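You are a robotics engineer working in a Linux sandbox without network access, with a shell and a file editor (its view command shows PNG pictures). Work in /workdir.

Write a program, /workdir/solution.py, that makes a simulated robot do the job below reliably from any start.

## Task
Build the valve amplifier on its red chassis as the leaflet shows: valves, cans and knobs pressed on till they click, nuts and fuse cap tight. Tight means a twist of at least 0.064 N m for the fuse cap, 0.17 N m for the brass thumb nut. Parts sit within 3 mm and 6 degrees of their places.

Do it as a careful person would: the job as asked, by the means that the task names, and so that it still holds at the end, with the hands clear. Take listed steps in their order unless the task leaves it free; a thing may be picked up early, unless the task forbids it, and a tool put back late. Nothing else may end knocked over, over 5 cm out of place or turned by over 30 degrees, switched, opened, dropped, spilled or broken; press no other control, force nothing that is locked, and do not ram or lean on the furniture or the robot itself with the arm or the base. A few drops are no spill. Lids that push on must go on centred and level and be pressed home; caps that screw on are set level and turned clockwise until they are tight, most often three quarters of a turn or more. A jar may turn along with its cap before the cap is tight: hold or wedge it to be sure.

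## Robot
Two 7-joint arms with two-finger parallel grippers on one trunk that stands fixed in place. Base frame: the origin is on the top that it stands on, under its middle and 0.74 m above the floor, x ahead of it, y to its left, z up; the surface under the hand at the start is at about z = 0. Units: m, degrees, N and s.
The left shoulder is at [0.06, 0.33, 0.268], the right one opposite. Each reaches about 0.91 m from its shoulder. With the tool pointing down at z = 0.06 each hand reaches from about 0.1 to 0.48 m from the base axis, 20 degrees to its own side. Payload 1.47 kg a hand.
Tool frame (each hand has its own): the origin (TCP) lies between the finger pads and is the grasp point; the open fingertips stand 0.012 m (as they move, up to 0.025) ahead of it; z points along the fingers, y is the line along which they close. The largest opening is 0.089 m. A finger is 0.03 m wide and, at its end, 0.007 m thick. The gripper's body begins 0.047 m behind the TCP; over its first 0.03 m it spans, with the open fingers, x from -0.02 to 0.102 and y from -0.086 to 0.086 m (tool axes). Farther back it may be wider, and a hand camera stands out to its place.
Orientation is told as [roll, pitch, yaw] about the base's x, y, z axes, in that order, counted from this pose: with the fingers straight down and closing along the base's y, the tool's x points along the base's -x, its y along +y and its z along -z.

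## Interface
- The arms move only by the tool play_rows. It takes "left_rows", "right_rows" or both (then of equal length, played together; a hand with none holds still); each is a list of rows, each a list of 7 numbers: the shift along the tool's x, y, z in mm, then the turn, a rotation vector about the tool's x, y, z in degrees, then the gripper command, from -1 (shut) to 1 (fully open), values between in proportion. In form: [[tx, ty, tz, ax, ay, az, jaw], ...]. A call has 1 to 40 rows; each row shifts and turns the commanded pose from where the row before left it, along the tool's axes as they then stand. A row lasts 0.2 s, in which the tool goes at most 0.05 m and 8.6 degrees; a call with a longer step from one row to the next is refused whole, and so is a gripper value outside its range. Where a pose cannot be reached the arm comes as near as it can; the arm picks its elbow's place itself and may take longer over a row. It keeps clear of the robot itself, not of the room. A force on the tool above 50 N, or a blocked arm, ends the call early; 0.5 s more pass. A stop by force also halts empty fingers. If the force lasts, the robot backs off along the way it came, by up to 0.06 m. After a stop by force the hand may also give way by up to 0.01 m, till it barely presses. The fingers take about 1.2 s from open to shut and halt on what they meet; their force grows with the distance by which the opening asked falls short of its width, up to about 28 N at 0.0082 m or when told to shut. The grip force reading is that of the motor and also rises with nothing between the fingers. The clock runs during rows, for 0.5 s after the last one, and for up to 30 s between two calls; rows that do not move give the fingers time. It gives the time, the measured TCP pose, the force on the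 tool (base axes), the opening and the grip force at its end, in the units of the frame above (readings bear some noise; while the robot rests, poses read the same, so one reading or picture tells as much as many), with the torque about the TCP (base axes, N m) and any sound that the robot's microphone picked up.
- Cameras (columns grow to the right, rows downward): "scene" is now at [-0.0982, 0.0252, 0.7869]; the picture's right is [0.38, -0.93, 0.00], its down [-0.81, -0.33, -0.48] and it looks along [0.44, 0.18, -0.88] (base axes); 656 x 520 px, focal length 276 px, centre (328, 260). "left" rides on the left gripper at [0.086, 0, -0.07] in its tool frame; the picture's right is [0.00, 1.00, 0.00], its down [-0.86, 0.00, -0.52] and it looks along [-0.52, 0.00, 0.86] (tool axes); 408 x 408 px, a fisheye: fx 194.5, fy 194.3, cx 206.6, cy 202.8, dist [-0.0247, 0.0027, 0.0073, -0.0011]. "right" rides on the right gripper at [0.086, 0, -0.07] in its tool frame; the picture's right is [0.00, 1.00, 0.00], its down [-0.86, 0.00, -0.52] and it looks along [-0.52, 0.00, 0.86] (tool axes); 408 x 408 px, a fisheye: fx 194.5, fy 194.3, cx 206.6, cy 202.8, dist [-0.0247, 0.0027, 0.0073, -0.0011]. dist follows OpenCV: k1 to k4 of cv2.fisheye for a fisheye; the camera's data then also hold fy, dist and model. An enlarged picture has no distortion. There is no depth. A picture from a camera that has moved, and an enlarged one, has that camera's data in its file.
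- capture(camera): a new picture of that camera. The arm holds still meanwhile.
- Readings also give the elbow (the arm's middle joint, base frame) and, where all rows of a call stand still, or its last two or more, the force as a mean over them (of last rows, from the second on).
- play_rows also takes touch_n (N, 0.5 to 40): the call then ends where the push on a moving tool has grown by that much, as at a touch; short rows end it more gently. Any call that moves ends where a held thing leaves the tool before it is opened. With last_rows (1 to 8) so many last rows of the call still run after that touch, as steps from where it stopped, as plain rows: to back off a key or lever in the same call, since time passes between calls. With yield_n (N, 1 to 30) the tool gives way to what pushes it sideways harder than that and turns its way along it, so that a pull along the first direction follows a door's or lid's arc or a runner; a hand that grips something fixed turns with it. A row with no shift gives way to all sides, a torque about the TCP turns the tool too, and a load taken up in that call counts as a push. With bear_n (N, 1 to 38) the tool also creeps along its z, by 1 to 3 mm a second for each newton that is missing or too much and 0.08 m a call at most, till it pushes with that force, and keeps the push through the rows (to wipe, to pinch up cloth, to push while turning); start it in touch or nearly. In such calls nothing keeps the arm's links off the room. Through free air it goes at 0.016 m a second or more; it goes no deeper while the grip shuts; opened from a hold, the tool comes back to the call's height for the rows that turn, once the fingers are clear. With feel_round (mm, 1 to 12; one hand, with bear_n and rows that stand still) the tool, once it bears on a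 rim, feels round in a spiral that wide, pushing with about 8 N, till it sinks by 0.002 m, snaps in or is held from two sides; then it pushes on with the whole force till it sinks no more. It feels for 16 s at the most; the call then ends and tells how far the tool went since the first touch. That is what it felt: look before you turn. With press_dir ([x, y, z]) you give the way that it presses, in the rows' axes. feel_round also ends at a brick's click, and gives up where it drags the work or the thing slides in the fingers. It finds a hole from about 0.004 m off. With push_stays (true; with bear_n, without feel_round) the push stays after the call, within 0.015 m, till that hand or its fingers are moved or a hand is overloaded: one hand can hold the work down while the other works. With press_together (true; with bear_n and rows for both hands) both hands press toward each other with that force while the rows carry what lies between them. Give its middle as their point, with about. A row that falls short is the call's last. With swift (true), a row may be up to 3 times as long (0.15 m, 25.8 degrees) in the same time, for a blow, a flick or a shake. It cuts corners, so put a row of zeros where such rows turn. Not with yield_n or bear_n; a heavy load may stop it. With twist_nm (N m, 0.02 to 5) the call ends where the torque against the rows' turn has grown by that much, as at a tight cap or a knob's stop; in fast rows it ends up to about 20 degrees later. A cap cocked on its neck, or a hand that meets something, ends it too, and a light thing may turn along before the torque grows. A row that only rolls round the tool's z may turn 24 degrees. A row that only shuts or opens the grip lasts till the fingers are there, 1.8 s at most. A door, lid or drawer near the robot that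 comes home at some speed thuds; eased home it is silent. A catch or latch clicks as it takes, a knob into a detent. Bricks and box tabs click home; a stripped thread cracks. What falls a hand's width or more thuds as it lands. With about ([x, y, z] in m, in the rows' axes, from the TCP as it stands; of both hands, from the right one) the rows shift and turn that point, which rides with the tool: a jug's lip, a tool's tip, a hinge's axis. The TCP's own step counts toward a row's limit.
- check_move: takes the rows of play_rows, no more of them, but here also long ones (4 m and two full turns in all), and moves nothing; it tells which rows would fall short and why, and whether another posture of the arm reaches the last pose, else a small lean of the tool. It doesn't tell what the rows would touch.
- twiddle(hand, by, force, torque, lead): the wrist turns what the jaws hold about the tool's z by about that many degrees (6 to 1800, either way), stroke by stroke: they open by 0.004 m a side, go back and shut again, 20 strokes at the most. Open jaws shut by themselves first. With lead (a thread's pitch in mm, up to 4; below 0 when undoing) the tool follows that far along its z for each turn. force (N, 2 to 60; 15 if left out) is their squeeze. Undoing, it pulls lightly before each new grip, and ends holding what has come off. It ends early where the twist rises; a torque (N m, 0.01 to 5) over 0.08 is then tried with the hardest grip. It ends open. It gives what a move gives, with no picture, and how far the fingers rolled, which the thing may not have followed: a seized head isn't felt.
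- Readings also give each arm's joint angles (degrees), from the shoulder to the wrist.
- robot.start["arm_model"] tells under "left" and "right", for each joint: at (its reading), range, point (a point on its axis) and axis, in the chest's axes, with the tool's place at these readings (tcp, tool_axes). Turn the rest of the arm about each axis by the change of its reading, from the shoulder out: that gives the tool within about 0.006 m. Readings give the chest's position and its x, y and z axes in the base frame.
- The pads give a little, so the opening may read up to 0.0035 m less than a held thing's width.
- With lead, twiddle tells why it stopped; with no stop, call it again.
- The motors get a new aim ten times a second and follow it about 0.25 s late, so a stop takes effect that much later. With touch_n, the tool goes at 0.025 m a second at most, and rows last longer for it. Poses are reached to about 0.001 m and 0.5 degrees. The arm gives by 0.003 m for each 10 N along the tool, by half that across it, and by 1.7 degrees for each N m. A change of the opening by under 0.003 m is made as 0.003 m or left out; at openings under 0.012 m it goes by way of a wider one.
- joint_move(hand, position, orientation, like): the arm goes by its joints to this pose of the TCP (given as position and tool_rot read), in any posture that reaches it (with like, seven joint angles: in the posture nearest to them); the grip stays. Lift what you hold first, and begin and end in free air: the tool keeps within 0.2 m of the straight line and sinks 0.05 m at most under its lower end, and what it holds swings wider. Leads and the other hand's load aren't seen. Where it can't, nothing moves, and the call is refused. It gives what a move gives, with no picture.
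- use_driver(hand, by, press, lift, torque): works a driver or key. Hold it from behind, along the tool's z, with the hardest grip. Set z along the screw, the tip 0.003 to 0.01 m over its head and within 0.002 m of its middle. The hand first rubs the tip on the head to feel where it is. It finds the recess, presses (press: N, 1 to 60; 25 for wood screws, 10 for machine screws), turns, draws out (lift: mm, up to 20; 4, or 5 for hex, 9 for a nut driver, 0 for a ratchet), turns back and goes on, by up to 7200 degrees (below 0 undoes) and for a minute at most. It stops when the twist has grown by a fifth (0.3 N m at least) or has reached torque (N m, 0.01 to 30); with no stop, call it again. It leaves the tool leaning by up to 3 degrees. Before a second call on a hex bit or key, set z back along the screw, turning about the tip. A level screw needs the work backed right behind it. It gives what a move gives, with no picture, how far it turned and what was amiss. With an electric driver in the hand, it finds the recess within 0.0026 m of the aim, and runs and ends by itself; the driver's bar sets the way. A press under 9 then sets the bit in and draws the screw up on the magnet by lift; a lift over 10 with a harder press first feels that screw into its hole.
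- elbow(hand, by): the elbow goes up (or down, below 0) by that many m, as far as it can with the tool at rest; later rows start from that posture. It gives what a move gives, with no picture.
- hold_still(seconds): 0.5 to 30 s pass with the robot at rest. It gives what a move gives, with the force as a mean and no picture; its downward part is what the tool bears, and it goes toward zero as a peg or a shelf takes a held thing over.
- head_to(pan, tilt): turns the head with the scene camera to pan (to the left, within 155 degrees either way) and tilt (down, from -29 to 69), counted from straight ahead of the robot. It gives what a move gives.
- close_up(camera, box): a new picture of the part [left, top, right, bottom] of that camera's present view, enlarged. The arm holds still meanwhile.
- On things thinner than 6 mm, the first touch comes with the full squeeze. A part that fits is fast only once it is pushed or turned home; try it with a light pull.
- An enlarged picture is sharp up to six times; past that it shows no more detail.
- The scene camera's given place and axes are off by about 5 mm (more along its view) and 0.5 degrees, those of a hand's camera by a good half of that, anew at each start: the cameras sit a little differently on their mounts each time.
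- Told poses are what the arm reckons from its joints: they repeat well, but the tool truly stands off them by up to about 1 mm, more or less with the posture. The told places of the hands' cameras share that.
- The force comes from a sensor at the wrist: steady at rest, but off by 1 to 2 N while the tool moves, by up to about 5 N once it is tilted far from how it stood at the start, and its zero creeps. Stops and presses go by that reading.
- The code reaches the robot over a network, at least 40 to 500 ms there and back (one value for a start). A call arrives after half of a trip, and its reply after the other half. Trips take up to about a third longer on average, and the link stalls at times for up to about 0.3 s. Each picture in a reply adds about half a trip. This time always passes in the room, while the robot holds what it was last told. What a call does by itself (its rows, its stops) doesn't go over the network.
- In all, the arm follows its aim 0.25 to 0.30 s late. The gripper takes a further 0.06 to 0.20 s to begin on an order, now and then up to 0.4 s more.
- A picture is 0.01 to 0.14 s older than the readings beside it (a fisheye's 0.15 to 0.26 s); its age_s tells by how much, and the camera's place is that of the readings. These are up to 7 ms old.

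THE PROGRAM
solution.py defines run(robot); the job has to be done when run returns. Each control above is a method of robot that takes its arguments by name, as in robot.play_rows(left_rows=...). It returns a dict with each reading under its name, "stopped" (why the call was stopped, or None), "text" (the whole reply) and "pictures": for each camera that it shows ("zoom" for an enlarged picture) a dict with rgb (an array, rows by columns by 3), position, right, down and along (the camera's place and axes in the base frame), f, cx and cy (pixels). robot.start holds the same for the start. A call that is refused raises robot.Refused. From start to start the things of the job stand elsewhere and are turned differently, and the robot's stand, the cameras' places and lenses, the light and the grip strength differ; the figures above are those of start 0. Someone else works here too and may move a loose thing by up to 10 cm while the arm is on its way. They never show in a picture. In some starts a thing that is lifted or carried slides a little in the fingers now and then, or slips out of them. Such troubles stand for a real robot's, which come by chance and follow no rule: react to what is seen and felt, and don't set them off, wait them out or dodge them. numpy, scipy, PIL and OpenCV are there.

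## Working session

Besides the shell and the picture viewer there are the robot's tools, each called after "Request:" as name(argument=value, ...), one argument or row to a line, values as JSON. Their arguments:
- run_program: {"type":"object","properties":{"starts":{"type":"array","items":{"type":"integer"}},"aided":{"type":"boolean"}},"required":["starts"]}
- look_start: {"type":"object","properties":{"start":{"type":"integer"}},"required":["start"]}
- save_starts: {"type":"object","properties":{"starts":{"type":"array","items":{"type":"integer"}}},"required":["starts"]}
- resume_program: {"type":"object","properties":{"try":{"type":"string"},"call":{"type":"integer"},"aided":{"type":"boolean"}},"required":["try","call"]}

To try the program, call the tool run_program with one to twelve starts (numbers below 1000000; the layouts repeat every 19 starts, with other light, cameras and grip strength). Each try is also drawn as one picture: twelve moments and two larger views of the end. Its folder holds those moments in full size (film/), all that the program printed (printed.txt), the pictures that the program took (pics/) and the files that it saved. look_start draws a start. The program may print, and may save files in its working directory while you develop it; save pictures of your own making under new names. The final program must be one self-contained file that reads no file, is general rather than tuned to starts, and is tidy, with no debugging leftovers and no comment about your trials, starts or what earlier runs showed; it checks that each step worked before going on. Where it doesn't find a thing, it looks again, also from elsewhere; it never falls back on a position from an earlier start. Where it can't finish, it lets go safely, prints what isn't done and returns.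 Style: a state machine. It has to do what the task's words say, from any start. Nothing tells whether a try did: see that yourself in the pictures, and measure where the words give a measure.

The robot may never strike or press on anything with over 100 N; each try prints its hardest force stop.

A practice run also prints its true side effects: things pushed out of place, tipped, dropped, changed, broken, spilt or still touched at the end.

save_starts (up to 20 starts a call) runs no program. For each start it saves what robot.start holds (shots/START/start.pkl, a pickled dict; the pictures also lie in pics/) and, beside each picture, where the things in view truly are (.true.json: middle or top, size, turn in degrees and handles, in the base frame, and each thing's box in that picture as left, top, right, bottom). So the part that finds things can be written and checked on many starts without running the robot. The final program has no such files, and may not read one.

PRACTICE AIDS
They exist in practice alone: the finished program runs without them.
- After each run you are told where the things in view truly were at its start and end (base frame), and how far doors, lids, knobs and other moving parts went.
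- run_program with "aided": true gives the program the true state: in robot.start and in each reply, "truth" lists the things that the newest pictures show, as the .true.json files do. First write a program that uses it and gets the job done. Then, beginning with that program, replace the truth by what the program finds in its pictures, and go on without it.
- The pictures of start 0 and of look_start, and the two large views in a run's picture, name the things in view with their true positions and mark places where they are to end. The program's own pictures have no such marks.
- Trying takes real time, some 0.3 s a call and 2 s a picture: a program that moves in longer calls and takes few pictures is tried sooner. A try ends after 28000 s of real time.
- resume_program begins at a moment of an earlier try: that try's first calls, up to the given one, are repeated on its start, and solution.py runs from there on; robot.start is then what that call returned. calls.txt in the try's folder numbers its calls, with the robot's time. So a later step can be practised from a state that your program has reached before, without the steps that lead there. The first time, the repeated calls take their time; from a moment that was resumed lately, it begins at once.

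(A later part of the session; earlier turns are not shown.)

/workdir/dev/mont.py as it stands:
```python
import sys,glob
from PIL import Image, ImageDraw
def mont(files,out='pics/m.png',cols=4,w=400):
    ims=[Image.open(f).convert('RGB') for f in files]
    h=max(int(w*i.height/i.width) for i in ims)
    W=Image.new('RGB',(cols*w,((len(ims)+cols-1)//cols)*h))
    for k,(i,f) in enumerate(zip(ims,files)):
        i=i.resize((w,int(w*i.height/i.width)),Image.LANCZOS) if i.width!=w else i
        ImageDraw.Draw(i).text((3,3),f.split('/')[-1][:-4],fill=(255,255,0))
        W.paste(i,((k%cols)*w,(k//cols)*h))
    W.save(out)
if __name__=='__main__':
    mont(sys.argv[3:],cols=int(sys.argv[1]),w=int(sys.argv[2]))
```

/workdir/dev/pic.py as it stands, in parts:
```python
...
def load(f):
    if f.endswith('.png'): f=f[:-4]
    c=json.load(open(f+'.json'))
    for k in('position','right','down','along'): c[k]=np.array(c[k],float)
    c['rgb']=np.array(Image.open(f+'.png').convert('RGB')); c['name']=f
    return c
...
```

View /workdir/pics/m.png

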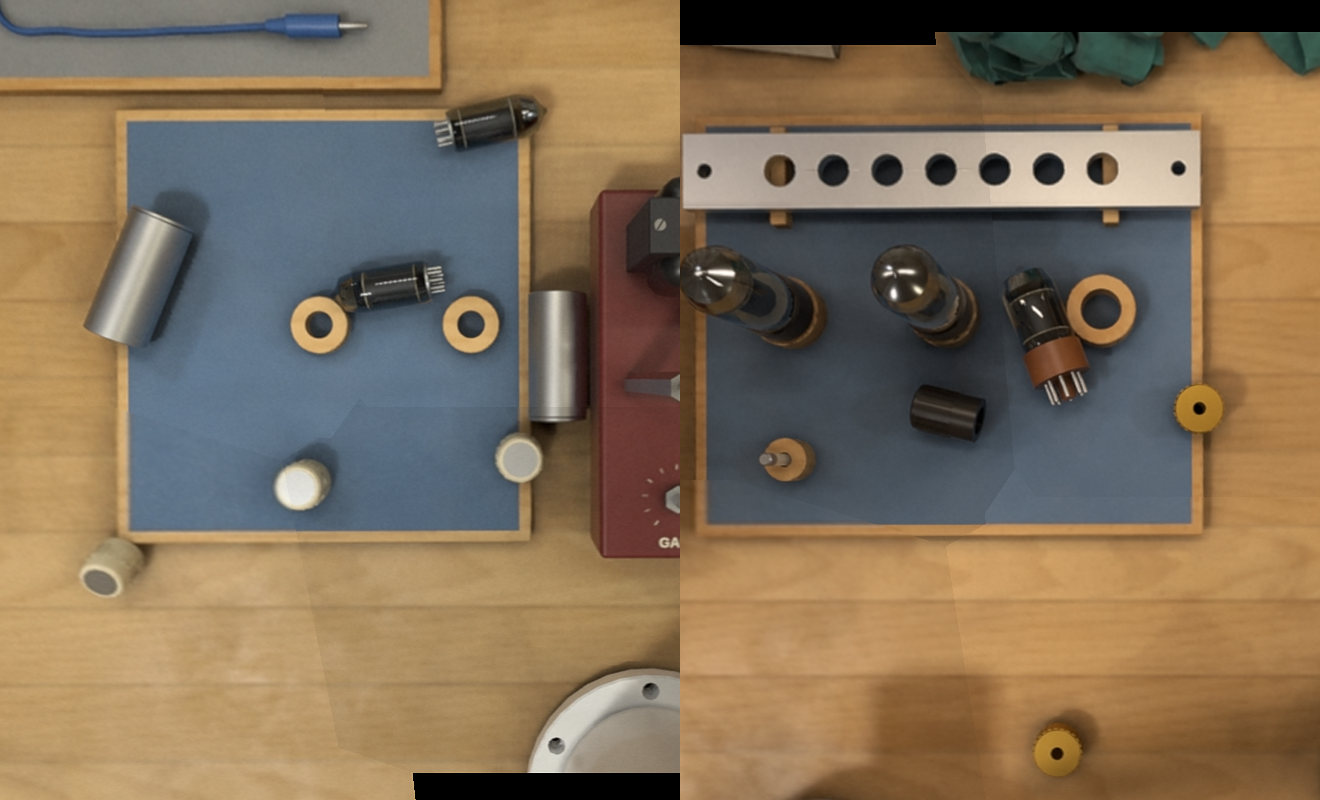

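```bash
cd /workdir; cat > dev/base.py <<'EOF'
import numpy as np, time, pickle
from scipy.spatial.transform import Rotation as Rot
R0=np.diag([-1.,1.,-1.]); UP=np.array([0,0,1.])
def rv(v): return Rot.from_rotvec(v).as_matrix()
def rot_of(rpy): return Rot.from_euler('xyz',rpy,degrees=True).as_matrix()@R0
def rpy_of(R): return Rot.from_matrix(R@R0).as_euler('xyz',degrees=True)
def jaw_of(w): return float(np.clip(2*w/0.0887-1,-1,1))
def unit(v): v=np.asarray(v,float); return v/np.linalg.norm(v)
def axes(x,z):
    z=unit(z); x=unit(x-np.dot(x,z)*z); return np.stack([x,np.cross(z,x),z],1)
def Y(a): return rot_of([0,0,a])
def hd(a): return np.array([np.cos(np.radians(a)),np.sin(np.radians(a)),0])
def split(R):
    ax=np.cross(-UP,R[:,2]); s=np.linalg.norm(ax); lean=ax/s*np.arctan2(s,-R[2,2]) if s>1e-9 else np.zeros(3)
    x=rv(lean).T@R[:,0]; return lean,np.arctan2(-x[1],-x[0])
def join(lean,yaw): return rv(lean)@rv(UP*yaw)@R0
BASE={'left':np.array([0.06,0.33]),'right':np.array([0.06,-0.33])}
def param(h,p,R):
    lean,yaw=split(R); w=(p-0.2*R[:,2])[:2]-BASE[h]; mid=np.arctan2(w[1],w[0])-np.pi
    return np.r_[p,lean,mid+(yaw-mid+np.pi)%(2*np.pi)-np.pi]
class Bot:
    def __init__(s,robot):
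        s.robot=robot; s.r=dict(robot.start); s.n=0
        s.jaw={h:jaw_of(s.r[h+'_grip_width']) if s.r[h+'_grip_force']<10 else -1. for h in BASE}
        s.cmd={h:s.pose(h) for h in BASE}
    def call(s,name,**kw):
        r=getattr(s.robot,name)(**kw); s.n+=1
        if 'left_position' in r: s.r=r
        return r
    def pose(s,h): return np.array(s.r[h+'_position']),rot_of(s.r[h+'_tool_rot'])
    def trace(s,h,way,step,turn):
        p,R=s.cmd[h]; out=[]
        for p1,R1 in way:
            p1=np.array(p1,float); R1=R if R1 is None else R1
            a,b=param(h,p,R),param(h,p1,R1)
            ang=np.degrees(np.linalg.norm(b[3:6]-a[3:6])+abs(b[6]-a[6]))
            n=int(max(1,np.ceil(np.linalg.norm(p1-p)/step-1e-6),np.ceil(ang/turn-1e-6)))
            for k in range(1,n+1):
                q=a+(b-a)*k/n; out.append((q[:3],join(q[3:6],q[6])))
            p,R=p1,R1
        return out
    def torows(s,h,poses):
        p,R=s.cmd[h]; rows=[]
        for p1,R1 in poses:
            rows.append([float(x) for x in(*(R.T@(p1-p)*1000),*Rot.from_matrix(R.T@R1).as_rotvec(degrees=True),s.jaw[h])]); p,R=p1,R1
        return rows
    def go(s,step=0.048,turn=8.3,fast=False,left=None,right=None,**kw):
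        if fast: step,turn=0.08,18; kw['swift']=True
        T={h:s.trace(h,w,step,turn) for h,w in(('left',left),('right',right)) if w}
        n=max(len(t) for t in T.values())
        for t in T.values(): t+= [t[-1]]*(n-len(t))
        for i in range(0,n,40):
            r=s.call('play_rows',**{h+'_rows':s.torows(h,t[i:i+40]) for h,t in T.items()},**kw)
            for h,t in T.items():
                s.cmd[h]=t[i:i+40][-1]
                if r['stopped'] or kw.get('bear_n'): s.cmd[h]=(s.pose(h)[0],s.cmd[h][1] if not r['stopped'] or 'touch_n' in kw else s.pose(h)[1])
            if r['stopped']: break
        return r
    def move(s,h,p=None,R=None,w=None,**kw):
        if w is not None: s.jaw[h]=jaw_of(w)
        return s.go(**{h:[(s.cmd[h][0] if p is None else p,R)]},**kw)
    def rel(s,h,d,**kw): return s.move(h,s.cmd[h][0]+np.array(d,float),**kw)
    def fine(s,h,p,R,n=1):
        for i in range(n):
            pm,Rm=s.pose(h); pc,Rc=s.cmd[h]
            s.move(h,pc+(p-pm),R@Rm.T@Rc)
    def grip(s,h,w,**kw):
        s.jaw[h]=jaw_of(w)
        return s.call('play_rows',**{h+'_rows':[[0,0,0,0,0,0,s.jaw[h]]]},**kw)
    def show(s,h,tag=''):
        r=s.r
        extra=[l[:200] for l in r['text'].split('\n') if not l.startswith(('left_','right_','time','chest','head pan','left joints','right joints'))]
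        print(s.n,tag,'t',r['time'],h[0],(np.array(r[h+'_position'])*1000).round(1).tolist(),r[h+'_tool_rot'],'F',r[h+'_ft_force'],'T',r[h+'_wrist_torque'],'w',r[h+'_grip_width'],r[h+'_grip_force'],*[e.split('; the commanded')[0].replace('the force on the tool changed by as much as was asked','touch') for e in extra])
    def truth(s,*names):
        r=s.call('capture',camera='scene')
        print('   truth',[(t['name'][:9],t['centre'],t['yaw'],t['tilt']) for t in r['truth'] if t['name'] in names])
    def look(s,h,P,half):
        """zoom of camera h round the point P, half = half angle in degrees"""
        if h=='scene':
            c=s.scene; d=np.array(P)-c['position']; z=d@c['along']
            u,v=c['cx']+c['f']*(d@c['right'])/z,c['cy']+c['f']*(d@c['down'])/z
            a=c['f']*np.tan(np.radians(half))
            return s.call('close_up',camera=h,box=[u-a*656/520,v-a,u+a*656/520,v+a])['pictures']['zoom']
        p,R=s.pose(h); d=R.T@(np.array(P)-p)-np.array([0.086,0,-0.07])
        x,y,z=d[1],d@[-0.8553,0,-0.5181],d@[-0.5181,0,0.8553]
        th=np.arctan2(np.hypot(x,y),z); k=194.5*th*(1-0.0247*th**2+0.0027*th**4+0.0073*th**6)/max(np.hypot(x,y),1e-9)
        u,v=206.6+k*x,202.8+k*y; a=194.5*np.radians(half)
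        return s.call('close_up',camera=h,box=[float(u-a),float(v-a),float(u+a),float(v+a)])['pictures']['zoom']
EOF
cat > dev/x.py <<'EOF'
def CH(X,Y,z): return np.array([0.275+Y*1e-3,0.225-X*1e-3,z*1e-3])
OT={'left':'right','right':'left'}
PARK={'left':([0.28,0.58,0.25],Y(-130)),'right':([0.28,-0.15,0.25],Y(-130))}
def pick_lying(b,h,c,head,L,D,sA,yawflip=False,pics=False):
    """returns bottom point & axis in the tool frame"""
    a=hd(head); c=np.array(c); R=axes(a if yawflip else -a,-UP); bot=c-a*L/2
    p=bot+a*sA+UP*(0.0248-min(0.006,D*0.2))
    b.jaw[h]=jaw_of(D+0.012)
    b.go(fast=True,**{h:[(np.r_[p[:2],0.16],R)]})
    if pics: b.look(h,c,15)
    b.move(h,p); b.grip(h,0); b.show(h,'gripped')
    pm,Rm=b.pose(h); q=Rm.T@(bot-pm); q[1]=0
    b.rel(h,[0,0,0.13])
    return q,np.array([1. if yawflip else -1.,0,0])
def handover(b,A,q,aT,L,D,depth,pics=False):
    B=OT[A]; sg=1 if A=='right' else -1
    up=unit([0,sg,1]); zA=unit([0,sg,-1]); RA=axes(up*aT[0],zA)
    top=np.array([0.27,0.05,0.19]); pA=top-up*L-RA@q
    RB=axes(np.array([1.,0,0]),-up); pB=top+up*(0.0248-depth)
    b.jaw[B]=jaw_of(D+0.016)
    b.go(fast=True,**{A:[(pA,RA)],B:[(pB+up*(depth+0.03),RB)]}); b.show(A,'stationA'); b.show(B,'stationB')
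    print(b.r['left_joint angles'],b.r['right_joint angles'])
    pm,Rm=b.pose(A); top=pm+Rm@(q+aT*L); pB=top+up*(0.0248-depth)
    if pics: b.look(A,top-up*L/2,25); b.look(B,top-up*L/2,20); b.look('scene',top,6)
    b.move(B,pB,RB,step=0.03); b.show(B,'in')
    b.grip(B,0); b.show(B,'Bgrip'); b.show(A,'')
    if pics: b.look('scene',top,7)
    b.grip(A,D+0.014); b.show(B,'Aopen')
    b.go(**{A:[(b.cmd[A][0]-zA*0.05,None)]})
    if pics: b.look(A,top-up*L/2,20); b.look(B,top-up*L/2,20)
    return B,0.0248-depth+L
EOF
cat > dev/e4.py <<'EOF'
def run(robot):
    b=Bot(robot); t0=time.time(); b.scene=robot.start['pictures']['scene']
    b.go(fast=True,left=[PARK['left']],right=[PARK['right']]); b.show('left'); b.show('right')
    q,a=pick_lying(b,'right',[0.293,-0.122,0.024],18,0.071,0.03,0.023,pics=True)
    h,z=handover(b,'right',q,a,0.071,0.03,0.028,pics=True)
    T=CH(0,54,56); R=Y(180)
    b.go(fast=True,left=[(np.r_[T[:2],0.25],R)],right=[PARK['right']]); b.show(h)
    b.move(h,T+UP*(z+0.006)); b.show(h); b.look(h,T,20)
    rows=[[0,0,0,0,0,0,-1]]*10
    r=b.call('play_rows',left_rows=rows,bear_n=28,feel_round=3); b.show(h,'feel'); b.cmd[h]=b.pose(h)
    b.grip(h,0.045); b.show(h); b.rel(h,[0,0,0.12]); b.truth('rectifier valve','amplifier chassis')
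    r=b.call('check_move',left_rows=[[0,0,0,0,0,100,1],[0,0,0,0,0,150,1],[500,0,0,0,0,0,1]]); print({k:v for k,v in r.items() if k!='truth'})
    print(time.time()-t0)
EOF
cat dev/base.py dev/x.py dev/e4.py > solution.py
```

```text
(no output)
```

Request:
run_program(
  starts=[5],
  aided=true,
)

```text
start 5: the program ran to its end; ended at 29 s after 25 calls; force stops 0; side effects: none; picture: runs/007_start5/film.png
truly, at the start (base frame, m): amplifier chassis middle [0.275, 0.225, 0.077], turned -90.0 degrees; fuse middle [0.23, 0.01, 0.025], turned -90.0 degrees; valve guard middle [0.375, -0.07, 0.02], turned -90.0 degrees; small valve middle [0.318, 0.461, 0.019], turned -171.0 degrees; screening can middle [0.284, 0.377, 0.014], turned -90.0 degrees; power valve middle [0.305, 0.01, 0.053], turned -90.0 degrees; small valve middle [0.399, 0.409, 0.02], turned -167.0 degrees; screening can middle [0.323, 0.581, 0.023], turned 68.0 degrees; power valve middle [0.305, -0.07, 0.053], turned -90.0 degrees; rectifier valve middle [0.293, -0.122, 0.024], turned 21.0 degrees; cream knob middle [0.221, 0.503, 0.019], turned -80.0 degrees; cream knob middle [0.179, 0.6, 0.014], turned -36.0 degrees; cream knob middle [0.234, 0.396, 0.019], turned 85.0 degrees; fuse cap middle [0.253, -0.073, 0.021], turned -85.0 degrees; brass thumb nut middle [0.255, -0.199, 0.016], turned -16.0 degrees; brass thumb nut middle [0.079, -0.127, 0.007], turned 168.0 degrees
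truly, at the end (base frame, m): amplifier chassis middle [0.275, 0.225, 0.077], turned -90.0 degrees; fuse middle [0.231, 0.013, 0.025], turned -90.0 degrees; valve guard middle [0.376, -0.067, 0.02], turned -90.0 degrees; small valve middle [0.318, 0.461, 0.019], turned -171.0 degrees; screening can middle [0.284, 0.377, 0.014], turned -90.0 degrees; power valve middle [0.306, 0.014, 0.053], turned -90.0 degrees; small valve middle [0.399, 0.409, 0.02], turned -167.0 degrees; screening can middle [0.323, 0.581, 0.023], turned 68.0 degrees; power valve middle [0.306, -0.066, 0.053], turned -90.0 degrees; rectifier valve middle [0.331, 0.225, 0.082], turned -87.0 degrees; cream knob middle [0.221, 0.503, 0.019], turned -80.0 degrees; cream knob middle [0.179, 0.6, 0.014], turned -36.0 degrees; cream knob middle [0.234, 0.396, 0.019], turned 85.0 degrees; fuse cap middle [0.261, -0.071, 0.02], turned -14.0 degrees; brass thumb nut middle [0.256, -0.196, 0.016], turned -16.0 degrees; brass thumb nut middle [0.079, -0.127, 0.007], turned 168.0 degrees
1  t 2.4 l [280.0, 580.6, 249.2] [0.2, -0.2, -130.3] F [0.0, 0.0, 0.0] T [0.0, 0.01, 0.02] w 0.0888 0.1
1  t 2.4 r [279.8, -150.2, 250.5] [0.0, 0.1, -130.2] F [0.3, 0.5, -0.2] T [-0.09, 0.05, 0.0] w 0.0888 0.0
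5 gripped t 7.6 r [282.8, -124.1, 46.8] [-0.1, -0.6, 18.3] F [1.0, 1.4, 8.0] T [-0.2, -0.11, 0.1] w 0.0303 28.3
7 stationA t 13.3 r [270.0, 2.4, 173.7] [0.2, -45.1, 89.9] F [-0.4, 0.3, -0.9] T [-0.02, -0.04, -0.04] w 0.03 28.3
7 stationB t 13.3 l [269.1, 89.2, 228.7] [44.9, 0.0, 179.9] F [0.3, -0.6, -0.1] T [0.06, 0.04, -0.03] w 0.0459 0.1
[28.0, -49.4, -0.5, 167.4, 52.6, 51.4, -2.9] [36.2, -24.8, 14.0, 160.0, 82.2, 32.8, 71.9]
11 in t 14.6 l [269.5, 48.5, 187.1] [44.9, -0.1, 179.8] F [0.6, -0.9, 0.3] T [0.11, 0.09, -0.07] w 0.0459 0.1
12 Bgrip t 15.9 l [269.4, 48.8, 187.3] [44.8, -0.1, 179.9] F [1.2, 0.6, 0.2] T [0.08, 0.08, -0.18] w 0.0278 28.2
12  t 15.9 r [270.0, 1.7, 173.6] [0.0, -45.1, 89.8] F [-0.9, -1.1, 0.0] T [-0.03, -0.06, 0.06] w 0.03 28.1
14 Aopen t 17.2 l [269.3, 48.5, 187.2] [44.9, -0.1, 179.9] F [0.9, -1.0, 0.0] T [0.11, 0.1, -0.09] w 0.0278 28.2
18  t 21.3 l [328.7, 225.5, 249.8] [-0.1, -0.1, -179.8] F [0.0, 0.1, -0.4] T [-0.01, 0.0, 0.01] w 0.0278 27.9
19  t 22.4 l [328.7, 224.9, 130.3] [-0.1, 0.0, -179.8] F [0.1, 0.0, -0.1] T [0.01, 0.01, 0.0] w 0.0278 28.2
21 feel t 26.7 l [331.4, 225.0, 112.3] [-0.3, -0.7, 179.7] F [-0.2, 0.2, 0.9] T [-0.04, 0.03, 0.0] w 0.0278 28.4 the left tool went since the first touch: [0.0022, -0.0005, -0.0083] heard: snap stopped in row 10 (left hand): it sank and bears again, or is held from two sides
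22  t 27.9 l [331.4, 225.0, 112.3] [-0.3, -0.7, 179.7] F [0.1, 0.0, 0.0] T [-0.01, 0.04, 0.0] w 0.0451 0.0
   truth [('amplifier', [0.275, 0.225, 0.077], -90.0, 0), ('rectifier', [0.331, 0.225, 0.082], -87.0, 0)]
{'stopped': None, 'text': 'left hand would fall short: row 3 (row 3: joint 2, 7 at its end (1 is at the shoulder); short by 0.334 m and 0.0 degrees; another posture of the arm reaches the last pose)', 'left hand would fall short': 'row 3 (row 3: joint 2, 7 at its end (1 is at the shoulder); short by 0.334 m and 0.0 degrees; another posture of the arm reaches the last pose)', 'pictures': {}}
99.47351050376892
```

```bash
cd /workdir; R=$(ls -d runs/* | tail -1); head -12 $R/printed.txt; python3 dev/mont.py 4 400 $R/pics/*zoom.png
```

```text
1  t 2.4 l [280.0, 580.6, 249.2] [0.2, -0.2, -130.3] F [0.0, 0.0, 0.0] T [0.0, 0.01, 0.02] w 0.0888 0.1
1  t 2.4 r [279.8, -150.2, 250.5] [0.0, 0.1, -130.2] F [0.3, 0.5, -0.2] T [-0.09, 0.05, 0.0] w 0.0888 0.0
5 gripped t 7.6 r [282.8, -124.1, 46.8] [-0.1, -0.6, 18.3] F [1.0, 1.4, 8.0] T [-0.2, -0.11, 0.1] w 0.0303 28.3
7 stationA t 13.3 r [270.0, 2.4, 173.7] [0.2, -45.1, 89.9] F [-0.4, 0.3, -0.9] T [-0.02, -0.04, -0.04] w 0.03 28.3
7 stationB t 13.3 l [269.1, 89.2, 228.7] [44.9, 0.0, 179.9] F [0.3, -0.6, -0.1] T [0.06, 0.04, -0.03] w 0.0459 0.1
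[28.0, -49.4, -0.5, 167.4, 52.6, 51.4, -2.9] [36.2, -24.8, 14.0, 160.0, 82.2, 32.8, 71.9]
11 in t 14.6 l [269.5, 48.5, 187.1] [44.9, -0.1, 179.8] F [0.6, -0.9, 0.3] T [0.11, 0.09, -0.07] w 0.0459 0.1
12 Bgrip t 15.9 l [269.4, 48.8, 187.3] [44.8, -0.1, 179.9] F [1.2, 0.6, 0.2] T [0.08, 0.08, -0.18] w 0.0278 28.2
12  t 15.9 r [270.0, 1.7, 173.6] [0.0, -45.1, 89.8] F [-0.9, -1.1, 0.0] T [-0.03, -0.06, 0.06] w 0.03 28.1
14 Aopen t 17.2 l [269.3, 48.5, 187.2] [44.9, -0.1, 179.9] F [0.9, -1.0, 0.0] T [0.11, 0.1, -0.09] w 0.0278 28.2
18  t 21.3 l [328.7, 225.5, 249.8] [-0.1, -0.1, -179.8] F [0.0, 0.1, -0.4] T [-0.01, 0.0, 0.01] w 0.0278 27.9
19  t 22.4 l [328.7, 224.9, 130.3] [-0.1, 0.0, -179.8] F [0.1, 0.0, -0.1] T [0.01, 0.01, 0.0] w 0.0278 28.2
```

View /workdir/pics/m.png

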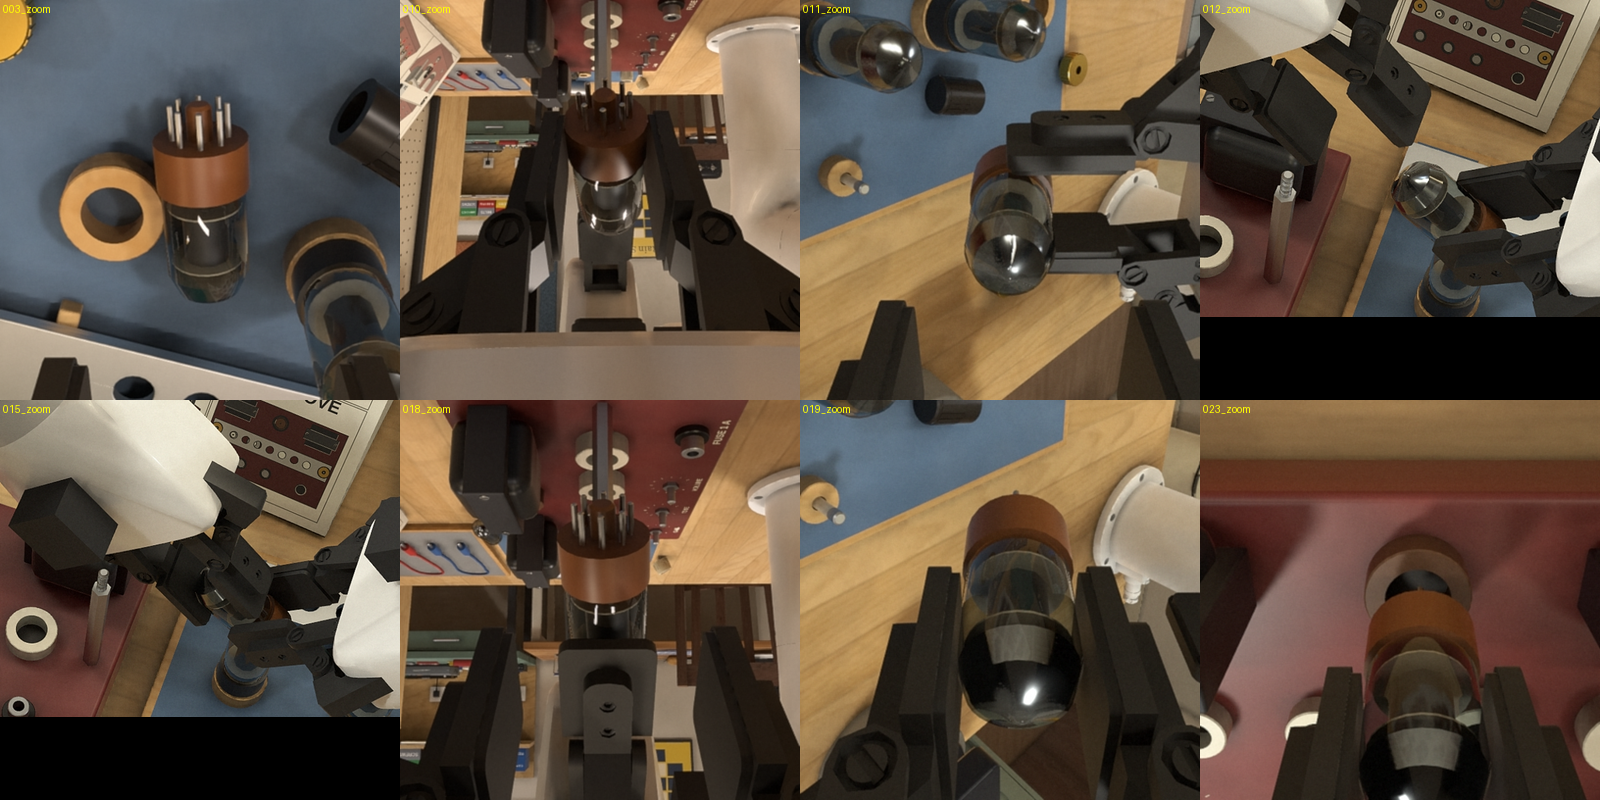

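Request:
save_starts(
  starts=[24,43,62],
)

```text
shots/24: start.pkl, pics/000_scene.true.json, pics/000_right.true.json, pics/000_left.true.json
shots/43: start.pkl, pics/000_scene.true.json, pics/000_right.true.json, pics/000_left.true.json
shots/62: start.pkl, pics/000_scene.true.json, pics/000_right.true.json, pics/000_left.true.json
```

```bash
cd /workdir
python3 - <<'EOF'
import pickle,json
for s in (5,24,43,62):
    st=pickle.load(open(f'shots/{s}/start.pkl','rb')); print(s,st['pictures']['scene']['f'],st['left_position'],st['right_position'],[(t['name'][:5],t['centre']) for t in json.load(open(f'shots/{s}/pics/000_scene.true.json'))['things'][:5]])
EOF
```

```text
5 339.3 [0.3645, 0.5056, 0.3384] [0.3898, 0.0365, 0.3335] [('ampli', [0.275, 0.225, 0.077]), ('fuse', [0.23, 0.01, 0.025]), ('valve', [0.375, -0.07, 0.02]), ('small', [0.318, 0.461, 0.019]), ('scree', [0.284, 0.377, 0.014])]
24 262.1 [0.3812, 0.47, 0.3707] [0.3906, 0.0317, 0.2757] [('ampli', [0.275, 0.225, 0.077]), ('fuse', [0.23, 0.01, 0.025]), ('valve', [0.375, -0.07, 0.02]), ('small', [0.318, 0.461, 0.019]), ('scree', [0.284, 0.377, 0.014])]
43 325.1 [0.3774, 0.5179, 0.3462] [0.3866, 0.0615, 0.337] [('ampli', [0.275, 0.225, 0.077]), ('fuse', [0.23, 0.01, 0.025]), ('valve', [0.375, -0.07, 0.02]), ('small', [0.318, 0.461, 0.019]), ('scree', [0.284, 0.377, 0.014])]
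62 287.4 [0.3742, 0.5199, 0.3463] [0.3913, 0.0199, 0.3715] [('ampli', [0.275, 0.225, 0.077]), ('fuse', [0.23, 0.01, 0.025]), ('valve', [0.375, -0.07, 0.02]), ('small', [0.318, 0.461, 0.019]), ('scree', [0.284, 0.377, 0.014])]
```

```bash
cd /workdir; cat >> dev/x.py <<'EOF'
def pick_up(b,h,xy,tipz,D,R,pics=False):
    p=np.r_[xy,tipz+0.0248]; b.jaw[h]=jaw_of(D+0.014)
    b.go(fast=True,**{h:[(np.r_[p[:2],max(0.2,b.cmd[h][0][2])],R)]})
    if pics: b.look(h,np.r_[xy,tipz],10)
    b.move(h,p); b.fine(h,p,R); b.grip(h,0); b.show(h,'gripped')
    z=b.pose(h)[0][2]
    b.move(h,np.r_[xy,0.24]); return z
def over(b,h,T,R,z):
    b.go(fast=True,**{h:[(np.r_[T[:2],0.24],R)]})
    p=np.r_[T[:2],z]; b.move(h,p); b.fine(h,p,R); b.show(h,'over')
def steps(b,h,n,d=1.5,fmax=28):
    for k in range(n):
        r=b.rel(h,[0,0,-d*1e-3]); b.show(h,'dn')
        if r[h+'_ft_force'][2]>fmax or 'snap' in r['text']: break
def feel(b,h,F,w=3,n=3):
    r=b.call('play_rows',**{h+'_rows':[[0,0,0,0,0,0,b.jaw[h]]]*n},bear_n=F,feel_round=w); b.show(h,'feel'); b.cmd[h]=b.pose(h)
def leave(b,h,w):
    b.grip(h,w); b.show(h,'open'); b.move(h,np.r_[b.cmd[h][0][:2],0.24])
def where(b,name,near):
    r=b.call('capture',camera='scene')
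    return np.array(min((t['centre'] for t in r['truth'] if t['name']==name),key=lambda c:np.linalg.norm(np.array(c[:2])-near)))
def guard(b):
    h='right'; R=Y(-90)
    z=pick_up(b,h,[0.305,-0.07],0.066,0.032,R)
    over(b,h,CH(78,-5,0),R,z-0.011+0.060); feel(b,h,28); leave(b,h,0.044)
    z=pick_up(b,h,[0.375,-0.07],0.0135,0.038,R)-0.017
    over(b,h,CH(0,-5,0),R,z+0.156); b.look('scene',CH(0,-5,150),9)
    steps(b,h,14,2,8); b.truth('valve guard','power valve'); leave(b,h,0.05); b.truth('valve guard')
EOF
cat > dev/e4.py <<'EOF'
def run(robot):
    b=Bot(robot); t0=time.time(); b.scene=robot.start['pictures']['scene']; f=round(b.scene['f'])
    b.go(fast=True,left=[PARK['left']],right=[PARK['right']])
    if f==339:
        q,a=pick_lying(b,'left',[0.399,0.409,0.02],-76.6,0.056,0.021,0.014,pics=True)
        h,z=handover(b,'left',q,a,0.056,0.021,0.022,pics=True)
        b.go(fast=True,left=[PARK['left']]); R=Y(-90)
        over(b,h,CH(-80,-5,0),R,0.058+z); b.look(h,CH(-80,-5,70),14); steps(b,h,16); leave(b,h,0.033); b.truth('small valve')
        b.go(fast=True,right=[PARK['right']])
        q,a=pick_lying(b,'left',[0.323,0.581,0.023],-22,0.063,0.029,0.018,pics=True)
        h,z=handover(b,'left',q,a,0.063,0.029,0.022,pics=True)
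        b.go(fast=True,left=[PARK['left']])
        over(b,h,CH(-80,-5,0),R,0.107+z); b.rel(h,[0,0,-0.045],step=0.005,touch_n=5); b.show(h); steps(b,h,16); leave(b,h,0.04); b.truth('small valve','screening can')
    if f==262:
        guard(b); h='right'; R=Y(-140)
        z=pick_up(b,h,[0.255,-0.199],0.0115,0.024,R,pics=True)-0.009
        over(b,h,CH(118,-5,0),R,z+0.155); b.look('scene',CH(118,-5,150),5); steps(b,h,8,1.5,6)
        for k in range(4):
            r=b.call('twiddle',hand=h,by=270,lead=1.0,torque=0.22); b.show(h,'twiddle'); print(r['text'].split('\n')[-4:]); b.truth('brass thumb nut','valve guard')
        b.cmd[h]=b.pose(h); leave(b,h,0.05)
    if f==325:
        guard(b); h='right'; R=Y(0)
        z=pick_up(b,h,[0.23,0.01],0.031,0.006,Y(-90),pics=True)-0.009
        over(b,h,CH(90,-57.5,0),R,z+0.064); b.look(h,CH(90,-57.5,62),10); b.look('scene',CH(90,-57.5,100),7);  steps(b,h,18,2,6); leave(b,h,0.016); b.truth('fuse')
        b.look(h,CH(90,-57.5,62),8)
    if f==287:
        h='left'; R=Y(-90)
        z=pick_up(b,h,[0.221,0.503],0.015,0.023,Y(180),pics=True)-0.009
        over(b,h,CH(-44,-56,0),R,z+0.062); b.look(h,CH(-44,-56,62),12); steps(b,h,16); leave(b,h,0.035); b.truth('cream knob')
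        b.go(fast=True,left=[PARK['left']])
        c=np.array([0.253,-0.073,0.021])
        q,a=pick_lying(b,'right',c,77.6,0.032,0.023,0.0,pics=True)
        h,z=handover(b,'right',q,a,0.032,0.023,0.015,pics=True)
        b.go(fast=True,right=[PARK['right']]); R=Y(120)
        over(b,h,CH(90,-57.5,0),R,z+0.064); steps(b,h,16,1.5,6)
        for k in range(3):
            r=b.call('twiddle',hand=h,by=270,lead=1.0,torque=0.1); b.show(h,'twiddle'); b.truth('fuse cap')
        b.cmd[h]=b.pose(h); leave(b,h,0.05)
    print(time.time()-t0)
EOF
cat dev/base.py dev/x.py dev/e4.py > solution.py
```

```text
(no output)
```

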